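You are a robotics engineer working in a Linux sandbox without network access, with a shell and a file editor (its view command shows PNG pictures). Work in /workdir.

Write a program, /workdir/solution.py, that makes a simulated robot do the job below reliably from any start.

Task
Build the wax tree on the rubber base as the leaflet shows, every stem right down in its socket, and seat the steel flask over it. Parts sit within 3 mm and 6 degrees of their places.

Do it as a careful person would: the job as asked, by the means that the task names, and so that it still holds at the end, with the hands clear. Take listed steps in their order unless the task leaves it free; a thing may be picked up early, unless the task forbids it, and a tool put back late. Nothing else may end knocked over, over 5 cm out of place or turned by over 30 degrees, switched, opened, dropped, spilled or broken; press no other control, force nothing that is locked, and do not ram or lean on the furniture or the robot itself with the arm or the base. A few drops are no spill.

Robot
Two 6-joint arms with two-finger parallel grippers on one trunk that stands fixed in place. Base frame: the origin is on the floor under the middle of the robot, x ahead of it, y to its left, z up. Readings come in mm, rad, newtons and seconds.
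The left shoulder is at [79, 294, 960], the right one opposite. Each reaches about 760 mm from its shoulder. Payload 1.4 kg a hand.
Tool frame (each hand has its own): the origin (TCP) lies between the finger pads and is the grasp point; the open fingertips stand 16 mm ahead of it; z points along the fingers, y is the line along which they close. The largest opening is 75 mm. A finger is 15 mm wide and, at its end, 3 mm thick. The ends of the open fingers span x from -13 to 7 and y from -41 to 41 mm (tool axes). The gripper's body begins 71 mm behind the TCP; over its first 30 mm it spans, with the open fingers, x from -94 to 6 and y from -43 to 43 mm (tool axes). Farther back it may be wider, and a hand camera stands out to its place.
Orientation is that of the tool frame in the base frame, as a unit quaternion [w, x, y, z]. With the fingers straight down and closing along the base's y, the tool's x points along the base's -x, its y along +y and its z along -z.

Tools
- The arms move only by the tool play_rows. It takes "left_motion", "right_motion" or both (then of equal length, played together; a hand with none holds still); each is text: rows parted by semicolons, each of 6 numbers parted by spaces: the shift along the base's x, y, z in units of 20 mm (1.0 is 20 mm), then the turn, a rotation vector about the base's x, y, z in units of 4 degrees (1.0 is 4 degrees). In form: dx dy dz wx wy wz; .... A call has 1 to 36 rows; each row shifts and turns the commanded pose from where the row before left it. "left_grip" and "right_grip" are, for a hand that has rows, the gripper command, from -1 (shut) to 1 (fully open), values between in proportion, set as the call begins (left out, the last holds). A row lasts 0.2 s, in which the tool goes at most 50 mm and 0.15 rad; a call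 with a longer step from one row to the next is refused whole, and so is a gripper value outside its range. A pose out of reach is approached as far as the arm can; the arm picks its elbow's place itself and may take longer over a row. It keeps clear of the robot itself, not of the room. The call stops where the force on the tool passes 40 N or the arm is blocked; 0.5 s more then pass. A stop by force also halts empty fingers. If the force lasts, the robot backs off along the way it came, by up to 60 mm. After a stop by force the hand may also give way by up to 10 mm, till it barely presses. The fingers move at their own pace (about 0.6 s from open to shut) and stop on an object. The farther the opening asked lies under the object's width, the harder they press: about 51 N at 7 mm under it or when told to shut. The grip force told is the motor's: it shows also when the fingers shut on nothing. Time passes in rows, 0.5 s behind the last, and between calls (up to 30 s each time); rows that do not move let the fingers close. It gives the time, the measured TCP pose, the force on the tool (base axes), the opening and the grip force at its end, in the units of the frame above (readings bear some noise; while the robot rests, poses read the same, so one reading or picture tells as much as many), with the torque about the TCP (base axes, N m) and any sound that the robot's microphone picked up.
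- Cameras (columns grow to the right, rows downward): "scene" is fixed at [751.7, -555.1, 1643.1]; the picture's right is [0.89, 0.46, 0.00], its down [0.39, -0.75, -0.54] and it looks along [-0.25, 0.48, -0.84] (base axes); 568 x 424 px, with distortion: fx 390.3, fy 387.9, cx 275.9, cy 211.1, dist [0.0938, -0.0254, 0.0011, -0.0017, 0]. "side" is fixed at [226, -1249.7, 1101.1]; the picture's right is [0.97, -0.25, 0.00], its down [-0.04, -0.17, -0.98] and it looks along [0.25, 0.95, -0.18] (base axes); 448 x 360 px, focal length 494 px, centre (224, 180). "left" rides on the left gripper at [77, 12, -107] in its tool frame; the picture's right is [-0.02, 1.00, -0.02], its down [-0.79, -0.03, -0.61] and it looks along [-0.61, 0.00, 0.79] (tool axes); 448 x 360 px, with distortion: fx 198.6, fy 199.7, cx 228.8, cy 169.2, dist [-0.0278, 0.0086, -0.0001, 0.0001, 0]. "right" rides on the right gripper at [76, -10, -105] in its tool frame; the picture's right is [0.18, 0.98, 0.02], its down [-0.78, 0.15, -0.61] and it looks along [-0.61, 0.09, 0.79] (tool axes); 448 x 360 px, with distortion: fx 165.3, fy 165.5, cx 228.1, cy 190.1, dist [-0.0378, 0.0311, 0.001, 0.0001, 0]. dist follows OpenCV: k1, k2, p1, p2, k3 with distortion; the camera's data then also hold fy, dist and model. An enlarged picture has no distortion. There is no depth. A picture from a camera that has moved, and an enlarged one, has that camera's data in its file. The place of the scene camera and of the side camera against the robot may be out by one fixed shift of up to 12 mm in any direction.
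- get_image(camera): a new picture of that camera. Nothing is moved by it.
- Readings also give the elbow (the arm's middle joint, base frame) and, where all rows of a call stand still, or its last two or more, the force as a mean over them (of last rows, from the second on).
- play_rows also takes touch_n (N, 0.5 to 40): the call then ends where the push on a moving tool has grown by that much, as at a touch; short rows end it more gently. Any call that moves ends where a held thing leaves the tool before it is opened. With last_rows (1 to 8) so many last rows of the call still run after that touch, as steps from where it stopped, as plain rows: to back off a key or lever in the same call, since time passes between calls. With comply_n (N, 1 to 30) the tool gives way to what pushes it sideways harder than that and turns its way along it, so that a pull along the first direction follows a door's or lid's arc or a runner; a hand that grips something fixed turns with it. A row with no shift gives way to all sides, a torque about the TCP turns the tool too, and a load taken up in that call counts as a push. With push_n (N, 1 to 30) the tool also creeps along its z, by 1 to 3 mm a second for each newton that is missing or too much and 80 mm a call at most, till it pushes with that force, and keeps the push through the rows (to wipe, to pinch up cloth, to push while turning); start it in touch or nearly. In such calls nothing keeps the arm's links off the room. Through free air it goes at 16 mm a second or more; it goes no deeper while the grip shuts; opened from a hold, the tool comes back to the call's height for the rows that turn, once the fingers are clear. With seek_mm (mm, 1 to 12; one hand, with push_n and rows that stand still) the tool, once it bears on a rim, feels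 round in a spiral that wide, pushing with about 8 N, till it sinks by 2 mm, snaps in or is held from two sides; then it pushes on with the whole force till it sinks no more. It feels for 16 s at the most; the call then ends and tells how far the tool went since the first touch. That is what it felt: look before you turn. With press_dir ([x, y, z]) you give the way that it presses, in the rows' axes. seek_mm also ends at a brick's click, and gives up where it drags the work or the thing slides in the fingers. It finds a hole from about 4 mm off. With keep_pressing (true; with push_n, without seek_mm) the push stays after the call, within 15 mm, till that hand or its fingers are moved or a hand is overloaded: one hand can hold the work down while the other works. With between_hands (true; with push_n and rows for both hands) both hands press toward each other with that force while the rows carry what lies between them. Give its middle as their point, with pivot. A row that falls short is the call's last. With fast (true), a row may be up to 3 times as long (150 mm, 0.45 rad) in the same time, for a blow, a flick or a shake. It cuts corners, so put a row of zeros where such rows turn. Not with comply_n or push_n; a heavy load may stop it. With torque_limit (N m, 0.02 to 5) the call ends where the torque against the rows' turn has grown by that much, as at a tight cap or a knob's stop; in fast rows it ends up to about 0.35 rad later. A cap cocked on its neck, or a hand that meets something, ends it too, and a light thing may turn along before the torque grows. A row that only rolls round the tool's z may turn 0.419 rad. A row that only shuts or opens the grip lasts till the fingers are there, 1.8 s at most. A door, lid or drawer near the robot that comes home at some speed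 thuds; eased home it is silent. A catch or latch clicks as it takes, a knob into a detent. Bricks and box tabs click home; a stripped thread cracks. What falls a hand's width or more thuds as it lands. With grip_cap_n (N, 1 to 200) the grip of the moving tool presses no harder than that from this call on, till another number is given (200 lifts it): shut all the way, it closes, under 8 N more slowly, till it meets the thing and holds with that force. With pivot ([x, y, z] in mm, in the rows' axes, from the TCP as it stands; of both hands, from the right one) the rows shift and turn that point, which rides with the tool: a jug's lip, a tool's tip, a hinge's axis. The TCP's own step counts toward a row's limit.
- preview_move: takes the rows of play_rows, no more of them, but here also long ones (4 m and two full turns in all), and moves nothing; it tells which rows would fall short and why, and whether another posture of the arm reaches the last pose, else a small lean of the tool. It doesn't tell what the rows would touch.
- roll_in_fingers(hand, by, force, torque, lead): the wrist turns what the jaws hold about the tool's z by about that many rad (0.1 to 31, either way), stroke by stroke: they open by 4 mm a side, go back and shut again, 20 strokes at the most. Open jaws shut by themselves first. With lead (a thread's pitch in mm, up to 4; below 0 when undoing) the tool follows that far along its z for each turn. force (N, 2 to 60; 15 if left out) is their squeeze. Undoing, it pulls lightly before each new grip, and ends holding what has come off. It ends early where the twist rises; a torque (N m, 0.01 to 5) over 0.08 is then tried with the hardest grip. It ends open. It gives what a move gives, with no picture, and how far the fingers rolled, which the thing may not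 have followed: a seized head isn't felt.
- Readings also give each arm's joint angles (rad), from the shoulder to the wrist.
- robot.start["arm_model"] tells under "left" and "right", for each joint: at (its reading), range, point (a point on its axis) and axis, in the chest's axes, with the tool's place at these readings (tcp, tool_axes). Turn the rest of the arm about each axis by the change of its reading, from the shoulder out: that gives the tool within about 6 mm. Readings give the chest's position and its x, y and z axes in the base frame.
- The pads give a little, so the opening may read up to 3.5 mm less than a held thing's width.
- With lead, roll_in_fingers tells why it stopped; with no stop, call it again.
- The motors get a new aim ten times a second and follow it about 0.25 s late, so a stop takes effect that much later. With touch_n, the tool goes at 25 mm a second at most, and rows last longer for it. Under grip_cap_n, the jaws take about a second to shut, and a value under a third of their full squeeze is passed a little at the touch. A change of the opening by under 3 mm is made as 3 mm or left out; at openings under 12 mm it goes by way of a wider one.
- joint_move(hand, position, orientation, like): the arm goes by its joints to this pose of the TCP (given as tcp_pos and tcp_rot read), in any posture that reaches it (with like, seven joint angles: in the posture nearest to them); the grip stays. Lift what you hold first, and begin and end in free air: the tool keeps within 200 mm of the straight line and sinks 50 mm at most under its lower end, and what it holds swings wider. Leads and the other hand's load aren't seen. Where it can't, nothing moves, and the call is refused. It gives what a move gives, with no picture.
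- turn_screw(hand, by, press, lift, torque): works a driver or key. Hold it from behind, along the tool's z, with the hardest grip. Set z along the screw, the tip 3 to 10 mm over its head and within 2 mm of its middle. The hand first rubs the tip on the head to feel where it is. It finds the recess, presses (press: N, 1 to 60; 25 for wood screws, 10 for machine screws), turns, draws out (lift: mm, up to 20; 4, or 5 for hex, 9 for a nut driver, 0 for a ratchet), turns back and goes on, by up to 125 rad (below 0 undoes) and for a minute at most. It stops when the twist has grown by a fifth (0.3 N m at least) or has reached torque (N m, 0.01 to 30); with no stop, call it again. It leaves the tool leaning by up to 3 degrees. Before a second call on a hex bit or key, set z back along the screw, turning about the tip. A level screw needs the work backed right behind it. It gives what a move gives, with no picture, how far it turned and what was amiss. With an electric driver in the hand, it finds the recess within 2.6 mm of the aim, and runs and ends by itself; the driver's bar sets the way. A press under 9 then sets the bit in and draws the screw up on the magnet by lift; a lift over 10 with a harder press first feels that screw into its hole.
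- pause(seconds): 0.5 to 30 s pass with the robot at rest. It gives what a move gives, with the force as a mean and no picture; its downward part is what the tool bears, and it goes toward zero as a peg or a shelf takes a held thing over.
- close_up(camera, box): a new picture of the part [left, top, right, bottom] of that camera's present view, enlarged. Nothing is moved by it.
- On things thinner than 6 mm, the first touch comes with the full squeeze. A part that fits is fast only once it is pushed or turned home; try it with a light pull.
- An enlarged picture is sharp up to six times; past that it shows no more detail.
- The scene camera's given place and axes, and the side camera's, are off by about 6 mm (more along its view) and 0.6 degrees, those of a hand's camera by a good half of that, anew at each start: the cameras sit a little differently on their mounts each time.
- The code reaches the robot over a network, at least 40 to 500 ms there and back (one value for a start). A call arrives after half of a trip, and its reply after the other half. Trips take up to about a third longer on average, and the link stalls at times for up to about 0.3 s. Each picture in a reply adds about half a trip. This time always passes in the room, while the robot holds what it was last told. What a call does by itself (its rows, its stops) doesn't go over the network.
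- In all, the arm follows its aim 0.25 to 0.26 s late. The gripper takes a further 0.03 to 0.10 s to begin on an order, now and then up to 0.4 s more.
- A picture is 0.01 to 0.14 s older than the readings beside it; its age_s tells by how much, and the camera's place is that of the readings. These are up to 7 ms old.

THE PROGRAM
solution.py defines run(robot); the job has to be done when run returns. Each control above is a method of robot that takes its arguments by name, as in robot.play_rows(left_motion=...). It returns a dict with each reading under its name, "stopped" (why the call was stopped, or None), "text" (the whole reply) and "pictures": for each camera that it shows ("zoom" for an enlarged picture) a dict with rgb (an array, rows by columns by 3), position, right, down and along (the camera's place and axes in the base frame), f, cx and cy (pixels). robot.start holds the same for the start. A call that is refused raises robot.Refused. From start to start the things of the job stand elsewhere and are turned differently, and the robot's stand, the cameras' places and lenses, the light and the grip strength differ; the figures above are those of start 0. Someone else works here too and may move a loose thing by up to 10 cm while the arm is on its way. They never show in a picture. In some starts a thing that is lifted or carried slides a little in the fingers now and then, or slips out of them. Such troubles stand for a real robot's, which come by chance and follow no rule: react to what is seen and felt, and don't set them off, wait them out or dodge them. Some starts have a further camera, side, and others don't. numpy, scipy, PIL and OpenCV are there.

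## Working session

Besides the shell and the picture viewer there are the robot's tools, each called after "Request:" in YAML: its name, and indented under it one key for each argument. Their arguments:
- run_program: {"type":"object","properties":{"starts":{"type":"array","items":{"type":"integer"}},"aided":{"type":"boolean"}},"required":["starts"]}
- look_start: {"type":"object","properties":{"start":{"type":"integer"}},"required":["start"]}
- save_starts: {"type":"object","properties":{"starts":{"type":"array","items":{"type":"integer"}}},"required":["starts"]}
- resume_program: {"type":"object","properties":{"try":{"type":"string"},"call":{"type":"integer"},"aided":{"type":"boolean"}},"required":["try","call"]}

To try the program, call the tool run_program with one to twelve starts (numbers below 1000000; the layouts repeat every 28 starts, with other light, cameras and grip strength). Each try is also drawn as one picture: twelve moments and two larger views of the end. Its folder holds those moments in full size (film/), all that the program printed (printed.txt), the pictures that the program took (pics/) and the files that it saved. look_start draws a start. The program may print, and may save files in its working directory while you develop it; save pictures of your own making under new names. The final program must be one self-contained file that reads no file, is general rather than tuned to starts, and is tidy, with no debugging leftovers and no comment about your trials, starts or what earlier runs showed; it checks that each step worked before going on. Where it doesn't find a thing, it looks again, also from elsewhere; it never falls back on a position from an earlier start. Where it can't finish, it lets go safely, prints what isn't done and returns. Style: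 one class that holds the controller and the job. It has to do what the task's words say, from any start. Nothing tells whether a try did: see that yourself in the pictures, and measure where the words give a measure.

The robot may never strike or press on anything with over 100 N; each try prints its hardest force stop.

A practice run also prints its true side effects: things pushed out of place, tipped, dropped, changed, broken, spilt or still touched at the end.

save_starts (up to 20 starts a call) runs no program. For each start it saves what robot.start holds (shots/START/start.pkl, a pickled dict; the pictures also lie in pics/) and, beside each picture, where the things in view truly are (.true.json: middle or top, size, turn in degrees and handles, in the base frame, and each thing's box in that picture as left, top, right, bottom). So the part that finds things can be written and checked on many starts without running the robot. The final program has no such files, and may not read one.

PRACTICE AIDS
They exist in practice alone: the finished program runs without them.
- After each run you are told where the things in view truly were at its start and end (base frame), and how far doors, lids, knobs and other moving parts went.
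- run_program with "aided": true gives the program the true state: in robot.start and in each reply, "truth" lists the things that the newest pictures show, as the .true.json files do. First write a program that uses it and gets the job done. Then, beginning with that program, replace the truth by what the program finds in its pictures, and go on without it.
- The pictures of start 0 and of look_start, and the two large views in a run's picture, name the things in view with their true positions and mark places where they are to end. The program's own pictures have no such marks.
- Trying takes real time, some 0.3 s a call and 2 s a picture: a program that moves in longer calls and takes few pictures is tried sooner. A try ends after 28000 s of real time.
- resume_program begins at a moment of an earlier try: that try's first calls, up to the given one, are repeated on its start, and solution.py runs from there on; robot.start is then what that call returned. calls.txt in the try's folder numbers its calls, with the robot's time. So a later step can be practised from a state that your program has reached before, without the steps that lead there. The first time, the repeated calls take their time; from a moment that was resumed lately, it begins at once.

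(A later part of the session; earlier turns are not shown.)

View /workdir/v/a.png

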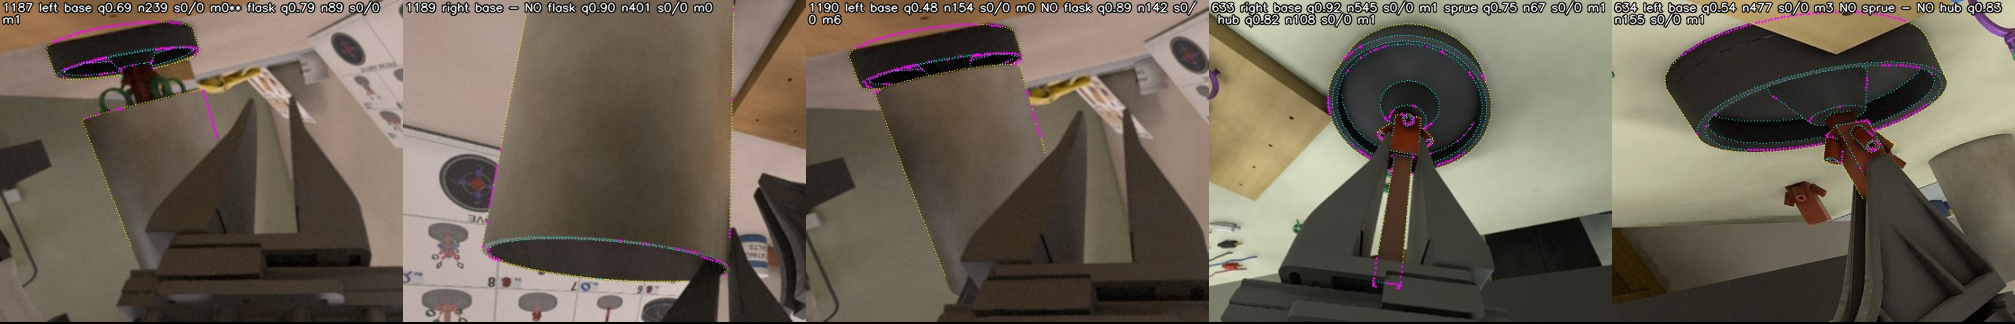

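```bash
cd /workdir && ls && wc -l src/*.py && cat mk.sh && cat src/h_hand.py src/j_job.py
```

```text
__pycache__
data
dev
fz.sh
lg.sh
mk.sh
pics
rs.sh
runs
shots
solution.py
src
src_030
src_035
src_037
src_038
start0
tr.sh
v
   152 src/a_geom.py
   180 src/b_kinds.py
   266 src/c_vision.py
   314 src/d_arm.py
   170 src/e_belief.py
   318 src/f_look.py
   154 src/g_move.py
   315 src/h_hand.py
   182 src/i_plan.py
   273 src/j_job.py
  2324 total
#!/bin/sh
cat src/[a-y]_*.py dev/debug.py dev/$1.py > solution.py && python3 -m py_compile solution.py
    # ------------------------------------------------------------ taking and letting go

    def travel(self, arm, q):
        path = self.route(arm, q, self.body(arm.other))
        if path is None:
            raise RuntimeError(f"no clear way for the {arm.name} arm")
        arm.free_trim = arm.trim
        self.follow(arm, path)

    def arrive(self, arm, poses, focus, watched, across):
        """Takes a hand to the first of the poses that it will work in, and posts the other hand to watch.

        watched lists parts and where they will be.
        """
        postures = joints(arm, np.array(poses))
        path = self.route(arm, postures[0])
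        if path is None:
            raise RuntimeError(f"no clear way for the {arm.name} arm")
        scenery = self.scenery_round(focus) + self.arm_scenery(arm, postures[-1], 2.5) + [prop(thing.kind.shape, T) for thing, T in watched if thing is arm.load]
        groups = [nearest_few(apply(T, thing.kind.studs), focus) for thing, T in watched]
        distance = max([190] + [3.2 * thing.kind.shape.radius for thing, _ in watched])
        body = bulk(arm, np.vstack([path[::3], postures]), 0, arm.width)
        self.take_post(arm.other, focus, across, distance, body, groups, scenery, apply(body.T @ arm.load.T, arm.load.kind.studs) if self.is_laden(arm) else ())
        self.travel(arm, postures[0])

    def observe(self, arm, thing, marks=(), strict=False):
        """Looks at a part with both hands' cameras, and at the parts that mark its seat.

        One of those has to show, and so has the part, unless it goes out of sight on its way
        into the seat. If strict, it has to show to the working hand unless something hides it.
        """
        before, sightings, proof = self.belief(), [], 0
        for camera in (arm.camera, arm.other.camera):
            thing.proof = 0
            sightings.append(self.look(camera, [*marks, thing]))
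            proof += thing.proof
        seen = np.any(sightings, axis=0)
        if strict and not sightings[0][-1] and self.shown(arm.camera, thing) > 0.7:
            seen[-1] = False
        entering = marks and arm.load and self.misfit(thing, thing.bound_for).height < thing.bound_for.depth
        hidden = entering and not seen[-1] and all(self.shown(watcher.camera, thing) < 0.5 for watcher in self.arms)
        lacking = [thing] * (proof < 0 or not (seen[-1] or hidden)) + list(marks[-1:]) * (not seen[:-1].any())
        if lacking:
            self.return_to(before)
            self.doubted += lacking
            raise RuntimeError(f"the {lacking[0].kind.name} is not where it was")

    def make_up(self, arm, share):
        """Aims from now on so as to make up for a share of what the joints have missed."""
        arm.trim = np.clip(arm.trim + share * (arm.goal - arm.q), -arm.errors[0] - 0.13, -arm.errors[0] + 0.13)

    def come_again(self, arm, T, run_up):
        """Backs off and comes to T anew, so that the joints stop as they did the last time."""
        q = joints(arm, T)
        self.follow(arm, [*straight_path(arm, tool_at(arm, arm.goal), tool_at(arm, q + run_up), 4), *np.linspace(q + run_up, q, 8)])
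        self.note_arrival(arm, q + run_up)  # DEV

    def back_out(self, arm):
        """Leaves a tight place by the way that was noted for it."""
        way, arm.way_out = arm.way_out, None
        if way is not None:
            self.slide(arm, shift(way) @ tool_at(arm, arm.goal), 3 + np.linalg.norm(way) / 40)

    def dock(self, arm, thing, grip):
        """Brings open fingers round a part. Gives how far they are off the grip, between the pads."""
        def off_by(height, strict=False):
            self.unsettle(thing, 0.5)
            self.observe(arm, thing, strict=strict)
            miss = difference(shift(height * Z) @ self.world(thing) @ grip.T @ shift(10 * Z), arm.T @ shift(10 * Z))
            log(f"  dock [{self.robot.n}]", height, miss[:3].round(1), (miss[3:] / DEG).round(), "F", arm.force.round())  # DEV
            return miss

        tolerance = np.r_[np.array([1.3, 1.8, 1.3]) * max(thing.kind.catch, 1 if grip.width else 1.6), np.full(3, 0.1 if grip.rough else 0.06)]
        self.snags.append(self.world(arm.camera)[:3, 3])
        miss = off_by(0, self.failures < 4) + STANDOFF * np.eye(6)[2]
        if np.any(np.abs(miss) > [20, 20, 20, 0.35, 0.35, 0.35]) or not self.has_room(arm, thing, self.world(thing) @ grip.T, grip.width, grip.opening):
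            raise RuntimeError(f"the {thing.kind.name} lies otherwise than it seemed")
        hover, back = grip.hover, Z if grip.hover else -arm.T[:3, 2]
        run_up, unloaded = run_up_for(arm, self.world(thing) @ grip.T, 12 * back), arm.force
        arm.way_out = STANDOFF * back
        self.make_up(arm, 1)
        trim, up, short = arm.trim, np.r_[arm.T[2, :3], 0, 0, 0], 0
        for attempt in range(10):
            self.come_again(arm, shift(hover * Z) @ self.world(thing) @ grip.T, run_up)
            miss, push = off_by(hover), (arm.force - unloaded) @ back
            if np.all(np.abs(miss - up * np.clip(up @ miss, -hover / 4, hover / 4)) < tolerance * (1 + 0.12 * attempt + (push > 6))):
                if hover:
                    self.slide(arm, shift(-(hover + grip.press + short + up @ miss) * Z) @ tool_at(arm, arm.goal), 2)
                    miss = off_by(0)
                    short = np.clip(up @ miss, 0, 3)
                if not hover or np.all(np.abs(miss - up * np.clip(up @ miss, -grip.press, 0)) < tolerance * [2, 1.6, 2 + grip.press * (0.25 + 0.1 * attempt), 2, 2, 2]):
                    self.snags.pop()
                    return miss
                if up @ miss > 7:
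                    break
            elif push > 8 or np.linalg.norm(arm.motion[:3, :6] @ (arm.trim - trim)) > 18:
                break
            else:
                self.make_up(arm, 0.7)
        raise RuntimeError(f"the {arm.name} hand does not get round the {thing.kind.name}")

    def grasp(self, arm, thing, grip):
        """Shuts a hand that stands off a part on it."""
        miss, arm.grip = self.dock(arm, thing, grip), grip
        self.follow(arm, 4 * [arm.goal], **{f"{arm.name}_grip": -1.0, "grip_cap_n": thing.kind.squeeze})
        log("  closed", arm.width, self.reply[f"{arm.name}_gripper_force"])  # DEV
        if not 0.35 * grip.width < arm.width < grip.width + (7 if grip.rough or thing.kind in (BASE, FLASK) else 0.5):
            self.doubted.append(thing)
            self.release(arm)
            raise RuntimeError(f"the {arm.name} hand did not get hold of the {thing.kind.name}")
        self.assume(thing, arm, inverse(nudge(grip.T @ shift(10 * Z), miss * [1, 0, 1, 0, 1, 0]) @ shift(-10 * Z)), spread(0.3, grip.rough * np.array([4, 10, 4])))
        arm.load, thing.seat, thing.seated, thing.handled = thing, None, False, True
        self.unsettle(thing, 3)

    def approach(self, arm, thing, grip, lift):
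        """Brings a hand to where it stands off a part, and the other hand to watch."""
        T = self.world(thing) @ grip.T
        log("PICK" if grip.width else "DRAW", thing.kind.name, self.middle(thing).round(), arm.name, round(grip.width, 1), inverse(grip.T)[:3, 2:].T.ravel().round(1), "pitch", round(np.arcsin(min(-T[2, 2], 1)) / DEG), *[lift.round()] * (not grip.width))  # DEV
        self.set_opening(arm, grip.width + grip.opening)
        sight = T[:3, :3] @ unit(arm.mount[:3, 3])
        self.arrive(arm, [T @ shift(-STANDOFF * Z), shift(lift) @ T, T], apply(T, 10 * Z), [(thing, self.world(thing))], skew(sight))
        if thing.parent is self.bench and thing.kind not in (BASE, FLASK):
            self.check_turn(thing)

    def draw(self, thing, arm, hook, pull):
        """Moves a ring with the fingertips, and looks where it has got to."""
        self.approach(arm, thing, hook, pull)
        thing.handled |= not thing.rest.holder
        self.dock(arm, thing, hook)
        self.slide(arm, shift(pull) @ tool_at(arm, arm.goal), 3)
        log("  drawn", (arm.T[:3, 3] - tool_at(arm, arm.goal)[:3, 3]).round(1), arm.force.round())  # DEV
        self.back_out(arm)
        before = thing.T
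        self.lose(thing)
        self.search(thing.kind)
        thing.checked = thing.found and np.dot(gap(before, thing.T), (1, 50)) > 15
        if not thing.checked:
            raise RuntimeError(f"the {thing.kind.name} did not follow the fingers")

    def is_stuck(self, arm):
        """Whether the rack has come up with a ring: then the hand feels its weight, and the stem does not show."""
        if self.robot.pause(seconds=1)[f"{arm.name}_ft_force"][2] > -1.8:
            return False
        stem = apply(self.world(arm.load), arm.load.kind.tip + np.outer((1, 4, 7), Z))
        self.take_post(arm.other, stem[0], [X, Y], 170, None, 2 * [stem], self.scenery_round(stem[0]) + self.arm_scenery(arm, arm.q, 2.5))
        arm.load.proof = 0
        self.look(arm.other.camera, [arm.load])
        log("STUCK?", arm.load.proof)  # DEV
        return arm.load.proof < 1

    def pick(self, arm, thing, grip):
        lift, in_rack = self.lift_for(thing), self.is_in_rack(thing)
        self.approach(arm, thing, grip, lift)
        self.grasp(arm, thing, grip)
        start, arm.way_out = tool_at(arm, arm.goal), lift
        self.back_out(arm)
        if in_rack and self.is_stuck(arm):
            self.slide(arm, start, 2)
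            self.lose(thing)
            self.release(arm)
            raise RuntimeError(f"the {thing.kind.name} stuck in the rack")
        if self.is_laden(arm):
            self.make_up(arm, 0.8)
            self.follow(arm, 3 * [arm.goal])
        self.observe(arm, thing)
        self.make_up(arm, 0.8)
        log("  in hand", (difference(grip.T, inverse(thing.T)) * [1, 1, 1, 57, 57, 57]).round(1))  # DEV

    def hand_over(self, giver, offer, grip):
        taker, thing = giver.other, giver.load
        log("PASS", *self.note, grip.width, inverse(grip.T)[:3, 2:].T.ravel().round(1))  # DEV
        self.set_opening(taker, grip.width + grip.opening)
        self.arrive(giver, [tool_at(giver, offer)], apply(tool_at(giver, offer), 10 * Z), [], Z)
        self.observe(giver, thing)
        self.travel(taker, joints(taker, self.world(thing) @ grip.T @ shift(-STANDOFF * Z)))
        self.grasp(taker, thing, grip)
        taker.way_out = None
        self.release(giver)
        self.observe(taker, thing)
        log("  in hand", (difference(grip.T, inverse(thing.T)) * [1, 1, 1, 57, 57, 57]).round(1))  # DEV

    def release(self, arm):
        """Opens a hand and draws it back."""
        self.relax(arm)
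        self.follow(arm, [arm.goal])
        arm.load, arm.way_out = None, -STANDOFF * arm.T[:3, 2]
        self.set_opening(arm, arm.width + min(arm.grip.opening, OPEN_TO_LEAVE))
        self.back_out(arm)

    def set_down(self, arm, seat, twin):
        """Lays what a hand holds on the bench."""
        thing, T = arm.load, self.bench.T @ seat.T @ twin
        log("SET", thing.kind.name, T[:3, 3], arm.name)  # DEV
        self.arrive(arm, [shift(height * Z) @ T @ inverse(thing.T) for height in (25, 0)], T[:3, 3], [(thing, T)], Z)
        self.observe(arm, thing)
        for camera in (arm.camera, arm.other.camera):
            self.get_bearings(camera, 2)
        self.make_up(arm, 1)
        arm.way_out = 30 * Z
        self.slide(arm, shift(-3 * Z) @ T @ inverse(thing.T), 2.5)
        self.assume(thing, self.bench, seat.T, seat.rest.doubt / 9)
        thing.rest, thing.seat, thing.seated = seat.rest, seat, thing is self.base
        self.release(arm)
        self.observe(arm, thing)

    def put_aside(self, arm):
        """Lets what a hand holds go just over a free place of the bench, however it may come to lie."""
        thing, body = arm.load, self.body(arm)
        low = min(self.surface(thing)[:, 2].min(), hand_studs(body)[..., 2].min() - 3) - self.bench.T[2, 3]
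        middle = self.middle(thing) * [1, 1, 0]
        poses = np.array([shift(spot + (2 - low) * Z) @ turn(yaw * Z) @ shift(-middle) @ arm.T
                          for spot in self.free_spots(thing, 8) for yaw in np.arange(0, 360, 15) * DEG])
        costs = self.grip_costs(arm, poses, arm.width, 0, 25 * Z, OPEN_TO_LEAVE, self.obstacles())
        log("ASIDE", thing.kind.name, costs.min())  # DEV
        if costs.min() == np.inf:
            self.go_home(arm)
            raise RuntimeError(f"no place to put the {thing.kind.name}")
        T = poses[self.vary(costs).argmin()]
        self.arrive(arm, [shift(25 * Z) @ T, T], T[:3, 3], [], Z)
        self.slide(arm, T, 3)
        self.lose(thing)
        self.release(arm)

    # ------------------------------------------------------------ fitting

    def misfit(self, thing, seat):
        """How far a part's tip is beside and above its place in a seat, and by how much the part leans and is twisted."""
        tip = shift(thing.kind.tip)
        miss = min((difference(self.world(seat.parent) @ seat.T @ twin @ tip, self.world(thing) @ tip) for twin in thing.kind.twins),
                   key=lambda miss: miss[3:] @ miss[3:])
        return Record(aside=np.hypot(*miss[:2]), height=miss[2], lean=np.hypot(*miss[3:5]), twist=abs(miss[5]),
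                      all=miss,  # DEV
                      )

    def sits_well(self, thing, grace=0):
        """Whether a part is right down in its seat and not twisted by more than a few degrees."""
        miss = self.misfit(thing, thing.seat)
        return miss.aside < 2.8 and miss.height < 2.5 and (thing.kind is FLASK or miss.twist < (3 + max(thing.refits, grace)) * DEG)

    def check_fit(self, arm, thing, seat, touched):
        hubs = [hub for hub in self.things if hub.kind is HUB and hub.seated]
        self.unsettle(thing, touched)
        self.unsettle(seat.parent, touched)
        self.observe(arm, thing, (hubs or [self.base]) * (thing.kind is HUB) + [seat.parent])
        self.note_fit(arm, thing, seat)  # DEV
        return self.misfit(thing, seat)

    def insert(self, arm, seat, twin):
        """Brings what a hand holds over a seat and down into it. Lets go only once it is seen to be in."""
        thing, kind = arm.load, arm.load.kind
        log("INSERT", kind.name, arm.name, (self.world(seat.parent) @ seat.T)[:3, 2])  # DEV

        def tool(height):
            return self.world(seat.parent) @ seat.T @ twin @ shift(height * Z) @ inverse(thing.T)

        mouth = tool(seat.depth) @ thing.T
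        focus, axis = apply(mouth, kind.tip), mouth[:3, 2]
        across = unit(np.cross(axis, (tool(seat.depth) @ arm.mount)[:3, 3] - focus))
< truncated lines 293-334 >
...aim - miss.height) * axis) @ tool_at(arm, arm.goal)
        while stalls < 3 and max(miss.aside, gap(place, self.world(seat))[0] - 1) < 1.5 + thing.kind.catch:
            arm.way_out = (seat.clear + 22 - aim) * axis
            self.slide(arm, T, 1.8 if aim > seat.depth - 12 else 3)
            if stuck:
                self.wiggle(arm, self.world(thing), 1.5 + 0.7 * stalls, (1 if thing.kind in TIERS else 4 + 1.5 * stalls) * DEG)
            before, miss = miss, self.check_fit(arm, thing, seat, 1 + stuck)
            if aim < 0 and miss.height < 1.5 + 0.4 * stalls:
                return True
            stuck = miss.height > max(aim + 2.5, 1.5)
            stalls += stuck and miss.height > before.height - 1.5
            aim = max(miss.height - (3.5 + stalls if stuck else 5 if miss.height > seat.depth - 4.5 else 20), -2 - stalls)
            T = tool(aim)
        self.slide(arm, shift((seat.depth + 5 - aim) * axis) @ T, 3)
        return False


    # ------------------------------------------------------------ finding the parts

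    def go_home(self, arm):
        if np.any(arm.goal != arm.home) and not self.is_laden(arm):
            if self.route(arm, arm.home, self.body(arm.other)) is None:
                self.arrive(arm, [tool_at(arm, arm.home)], self.bench.T[:3, 3] + HANDY_PLACE, [], Z)
            self.travel(arm, arm.home)

    def stand_back(self):
        for arm in self.arms * 2:
            with contextlib.suppress(RuntimeError):
                self.go_home(arm)

    def tour(self, thorough):
        """Searches the bench with the hands' cameras from several places; unless thorough, only till all parts are found."""
        for (aside, slant), (arm, side) in itertools.product(((300, 0.3), (50, 0.8)), zip(self.arms, (1, -1))):
            if not arm.load and (thorough or len(self.known()) < len(self.things)):
                ahead = np.mean([HANDY_PLACE] + [self.middle(thing) for thing in self.known()], axis=0)[0]
                with contextlib.suppress(RuntimeError):
                    self.take_post(arm, self.bench.T[:3, 3] + [ahead, side * aside, 0], unit(np.array([-0.25, side * slant, 1])), 330)
                    self.scan(arm.camera)
                    self.go_home(arm)

    def survey(self):
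        """Gets to know the arms, the parts and the free room on the bench."""
        self.scan(self.fixed_cameras[0])
        for arm in self.arms:
            if not arm.friction.any():
                self.look_at_fingers(arm.camera, arm)
                self.scan(arm.camera)
                self.set_opening(arm, 20)
                self.look_at_fingers(arm.camera, arm)
                self.measure_friction(arm)
        self.scan(self.fixed_cameras[0])
        self.tour(True)
        self.surveyed = True
        log("missing", [thing.kind.name for thing in self.things if not thing.found], "unsure", [thing.kind.name for thing in self.known() if not thing.sure])  # DEV

    def search(self, kind):
        """Looks for a missing part from where the hands are, then with all cameras and from other places."""
        log("SEARCH", kind.name)  # DEV
        for arm in self.arms:
            if self.missing(kind):
                self.scan(arm.camera)
        if self.missing(kind):
            self.stand_back()
        for camera in self.fixed_cameras + [arm.camera for arm in self.arms]:
            if self.missing(kind):
                self.scan(camera)
        if self.missing(kind):
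            self.tour(False)
        for thing in self.missing(kind):
            thing.handled, self.mistakes = True, []

    def arms_for(self, thing):
        """The arms in the order in which they suit a close look at a part."""
        return sorted(itertools.filterfalse(self.is_laden, self.arms), key=lambda arm: (bool(arm.load), np.linalg.norm(arm.foot - self.middle(thing))))

    def inspect(self, thing):
        """Takes a close look at a part and at the room round it."""
        arm = self.arms_for(thing)[0]
        self.go_home(arm.other)
        self.take_post(arm, self.middle(thing), unit(Z + self.random.normal(0, 0.4, 3)), 230 + 130 * (self.failures % 2))
        thing.checked = True
        log("INSPECT", thing.kind.name)  # DEV
        if not self.look(arm.camera, [thing])[0]:
            self.lose(thing)
        self.scan(arm.camera)

    def find_base(self):
        """Finds where the base is and how it is turned."""
        if not self.base.found:
            self.search(BASE)
        for arm in self.arms_for(self.base) * self.base.found:
            tree = self.carried_by(self.base)
            self.go_home(arm.other)
            self.take_post(arm, self.middle(self.base), unit(Z - 0.6 * X * bool(tree)), 230 if tree else 190)
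            if tree:
                self.check_turn(self.base)
            if self.look(arm.camera, [self.base] + tree)[0] if tree else self.read_hole(arm.camera):
                self.base.checked = True
                return
        self.lose(self.base)
        raise RuntimeError("the base is not to be seen")

    def check_tree(self, things):
        """Looks at parts of the tree from several sides, and notes whether they still sit well.

        One that does not show where nothing hides it is missing.
        """
        sightings, misses = np.zeros((2, len(things)))
        self.unsettle(self.base, 2)
        for arm in [arm for arm in self.arms * 4 if not arm.load][:4]:
            due = list(itertools.compress(things, sightings < 2))
            if due:
                focus = np.mean([self.middle(thing) for thing in due], axis=0)
                self.take_post(arm, focus, unit(Z + self.random.normal(0, 0.5, 3)), 170, None,
                               [nearest_few(self.surface(thing), self.middle(thing) + 30 * Z) for thing in due], self.scenery_round(focus))
                seen = self.look(arm.camera, [*{thing.parent: 0 for thing in things}, *things])[-len(things):]
                sightings += seen
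                misses += ~seen & [self.shown(arm.camera, thing) > 0.6 for thing in things]
        for thing, seen, missed in zip(things, sightings, misses):
            thing.checked = True
            log("  tree", thing.kind.name, seen, missed, (self.misfit(thing, thing.seat).all * [1, 1, 1, 57, 57, 57]).round(1))  # DEV
            if seen:
                thing.seated = self.sits_well(thing, 2 * thing.seated) or bool(self.carried_by(thing))
            elif (missed > 1 or not thing.seated) and not self.carried_by(thing):
                self.lose(thing)

    # ------------------------------------------------------------ the job

    def occupant(self, seat):
        return next((thing for thing in self.things if thing.seat is seat and thing.seated), None)

    def steps(self):
        """The leaflet's steps, each as the seats that it fills."""
        yield [sprue_seat(self.base)]
        sprue = self.occupant(sprue_seat(self.base))
        for tier, kind in enumerate(TIERS):
            yield [hub_seat(sprue, tier)]
            yield ring_seats(self.occupant(hub_seat(sprue, tier)), kind)
        yield [flask_seat(self.base)]

    def open_seats(self):
        """What is left of the first step that is not done."""
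        return next(filter(None, ([seat for seat in seats if not self.occupant(seat)] for seats in self.steps())), [])

    def choose_site(self):
        """A place for the base where the hands get at all sides of the tree, or None if they do where it is."""
        spots = np.unique(self.free_spots(self.base, 4) + self.free_spots(self.base, 4, self.small_parts()), axis=0)
        sites = [self.bench_seat(BASE, spot, yaw * DEG) for spot in spots for yaw in range(0, 90, 15)]
        racked = list(filter(self.is_in_rack, self.known()))
        fetching = {arm: sum(min(self.taking_costs(arm, ring, self.world(ring)).min(), 18) / len(racked) for ring in racked) for arm in self.arms}
        costs = [self.site_cost(make_seat(BASE, self.bench, self.base.T, 0), fetching) - 5] + [self.site_cost(site, fetching) for site in sites]
        log("site", np.round([*fetching.values()]), self.base.T[:2, 3].round(), round(costs[0] + 5), round(min(costs[1:], default=0)), sites and sites[np.argmin(costs[1:])].T[:2, 3])  # DEV
        return ([None] + sites)[np.argmin(costs)]

    def move_base(self, site):
        """Picks up the base, or first a part that lies where the base is to go."""
        for thing in self.small_parts(site):
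            spots = [spot for spot in self.free_spots(thing, 30) if np.linalg.norm(spot - site.T[:3, 3]) > 115][:4]
            if spots:
                return self.fetch([self.bench_seat(thing.kind, spot, yaw) for spot in spots for yaw in thing.kind.rests[0].yaws[::3]], [thing])
        self.fetch([site])

    def fetch(self, seats, things=None):
        """Picks up a part for one of some seats, the hardest seat first."""
        kind = seats[0].kind
        things = things or [thing for thing in self.known() if thing.kind is kind and not thing.seated]
        things = [thing for thing in things if thing.seat in seats] or things
        if not things:
            self.search(kind)
            raise RuntimeError(f"a {kind.name} was missing")
        fitting = [self.seat_costs(seat) for seat in seats]
        ways = [self.ways_to_fit(thing, self.world(thing), self.lift_for(thing), fitting) for thing in things]
        costs = np.minimum([[way[0] for way in row] for row in ways], 1000)
        log("costs", costs.min(1).round(), costs.min(0).round())  # DEV
        i, j = min(zip(*linear_sum_assignment(costs)), key=lambda pair: costs[pair] - 2 * min(50, *map(np.min, fitting[pair[1]].values())))
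        thing, (cost, arm, grip) = things[i], ways[i][j]
        if cost < np.inf:
            thing.bound_for = seats[j]
            return self.pick(arm, thing, grip)
        way = (np.inf,)
        if thing.checked and self.is_in_rack(thing):
            way = self.way_to_swivel(thing)
        elif thing.checked and kind in TIERS and abs(self.world(thing)[2, 1]) > 0.9:
            way = self.way_to_draw(thing)
        if way[0] < np.inf:
            return self.draw(thing, *way[1:])
        self.inspect(thing)
        raise RuntimeError(f"no hand could take the {kind.name}")

    def deliver(self, arm):
        """Takes what a hand holds a step nearer to its seat: into it, into the other hand or to a better place."""
        kind, seat = arm.load.kind, arm.load.bound_for
        fitting, direct = self.seat_costs(seat), self.vary(self.fitting_costs(arm, seat, held=True))
        passing = self.way_to_pass(arm, fitting) if kind in TIERS and direct.min() > PASSING_COST + min(fitting[arm.other].min(), 20) + 4 else (np.inf,)
        relay = self.way_to_relay(arm, fitting) if min(direct.min(), passing[0]) > RELAY_COST else (np.inf,)
        log("  direct", direct.min().round(1), "passing", round(passing[0], 1), "relay", round(relay[0], 1))  # DEV
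        if min(direct.min(), passing[0], relay[0]) == np.inf:
            self.put_aside(arm)
        elif relay[0] < min(direct.min(), passing[0]):
            self.set_down(arm, *relay[1:])
        elif passing[0] < direct.min():
            self.hand_over(arm, *passing[1:])
        elif seat.parent is self.bench:
            self.set_down(arm, seat, kind.twins[direct.argmin()])
        else:
            self.insert(arm, seat, kind.twins[direct.argmin()])

    def recover(self):
        """After a step has failed: gets the hands clear, and finds out what has become of the parts in question."""
        known = self.known()
        for arm in self.arms:
            if arm.way_out is not None:
                arm.trim = arm.free_trim
                self.back_out(arm)
        for arm in self.arms:
            if arm.load and (arm.width < 0.7 or not self.find_in_hand(arm)):
                if arm.width < 0.35 * arm.grip.width:
                    self.lose(arm.load)
                else:
                    self.put_aside(arm)
        while self.doubted:
            thing = self.doubted[-1]
            if thing.found and thing.parent is self.bench:
                self.lose(thing)
                for neighbour in filter(self.is_in_rack, self.known() if self.is_in_rack(thing) else ()):
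                    self.unsettle(neighbour, 5)
            elif thing.found and thing.parent in self.things:
                self.find_base()
                self.check_tree([thing])
            self.doubted.pop()
        for kind in {thing.kind for thing in known if not thing.found}:
            self.search(kind)
        if self.failures % 3 == 0:
            self.stand_back()

    def next_step(self):
        carrier, seats = next((arm for arm in self.arms if arm.load), None), self.open_seats()
        unchecked = [thing for thing in self.things if thing.kind in TIERS and thing.seated and not thing.checked]
        if not self.surveyed:
            self.survey()
        elif not self.base.checked:
            self.find_base()
        elif carrier and (carrier.load.bound_for.parent is self.bench or carrier.load.bound_for in seats):
            self.deliver(carrier)
        elif carrier:
            self.put_aside(carrier)
        elif unchecked and seats[0].kind not in TIERS:
            self.find_base()
            self.check_tree(unchecked)
        elif self.base.seated or self.carried_by(self.base) or not (site := self.choose_site()):
            self.fetch(seats)
        else:
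            self.move_base(site)

    def build(self):
        """Works through the leaflet till it is done, or till step after step has brought nothing."""
        most = idle = 0
        while self.open_seats() and idle < 30:
            self.checkpoint()  # DEV
            try:
                if self.troubled:
                    self.recover()
                self.troubled = False
                self.next_step()
            except (RuntimeError, self.robot.Refused) as trouble:
                log(f"TROUBLE [{self.robot.n}]", trouble)  # DEV
                self.troubled, self.failures = str(trouble), self.failures + 1
            done = sum(thing.seated for thing in self.things)
            idle, self.failures = (0, 0) if done > most else (idle + 1, self.failures)
            most = max(most, done)

    def finish(self):
        """Puts down what is still held, takes the hands clear and tells how far the job got."""
        for arm in self.arms * 3:
            with contextlib.suppress(RuntimeError, self.robot.Refused):
                self.back_out(arm)
                if arm.load:
                    self.put_aside(arm)
                self.go_home(arm)
        left = [thing.kind.name for thing in self.things[1:] if not thing.seated]
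        print(f"Not done ({self.troubled or 'no headway'}). Not in place: {', '.join(left)}." if left else "The tree is built and the flask is seated.")


def run(robot):
    builder = WaxTreeBuilder(robot)
    try:
        builder.build()
    finally:
        builder.finish()
```

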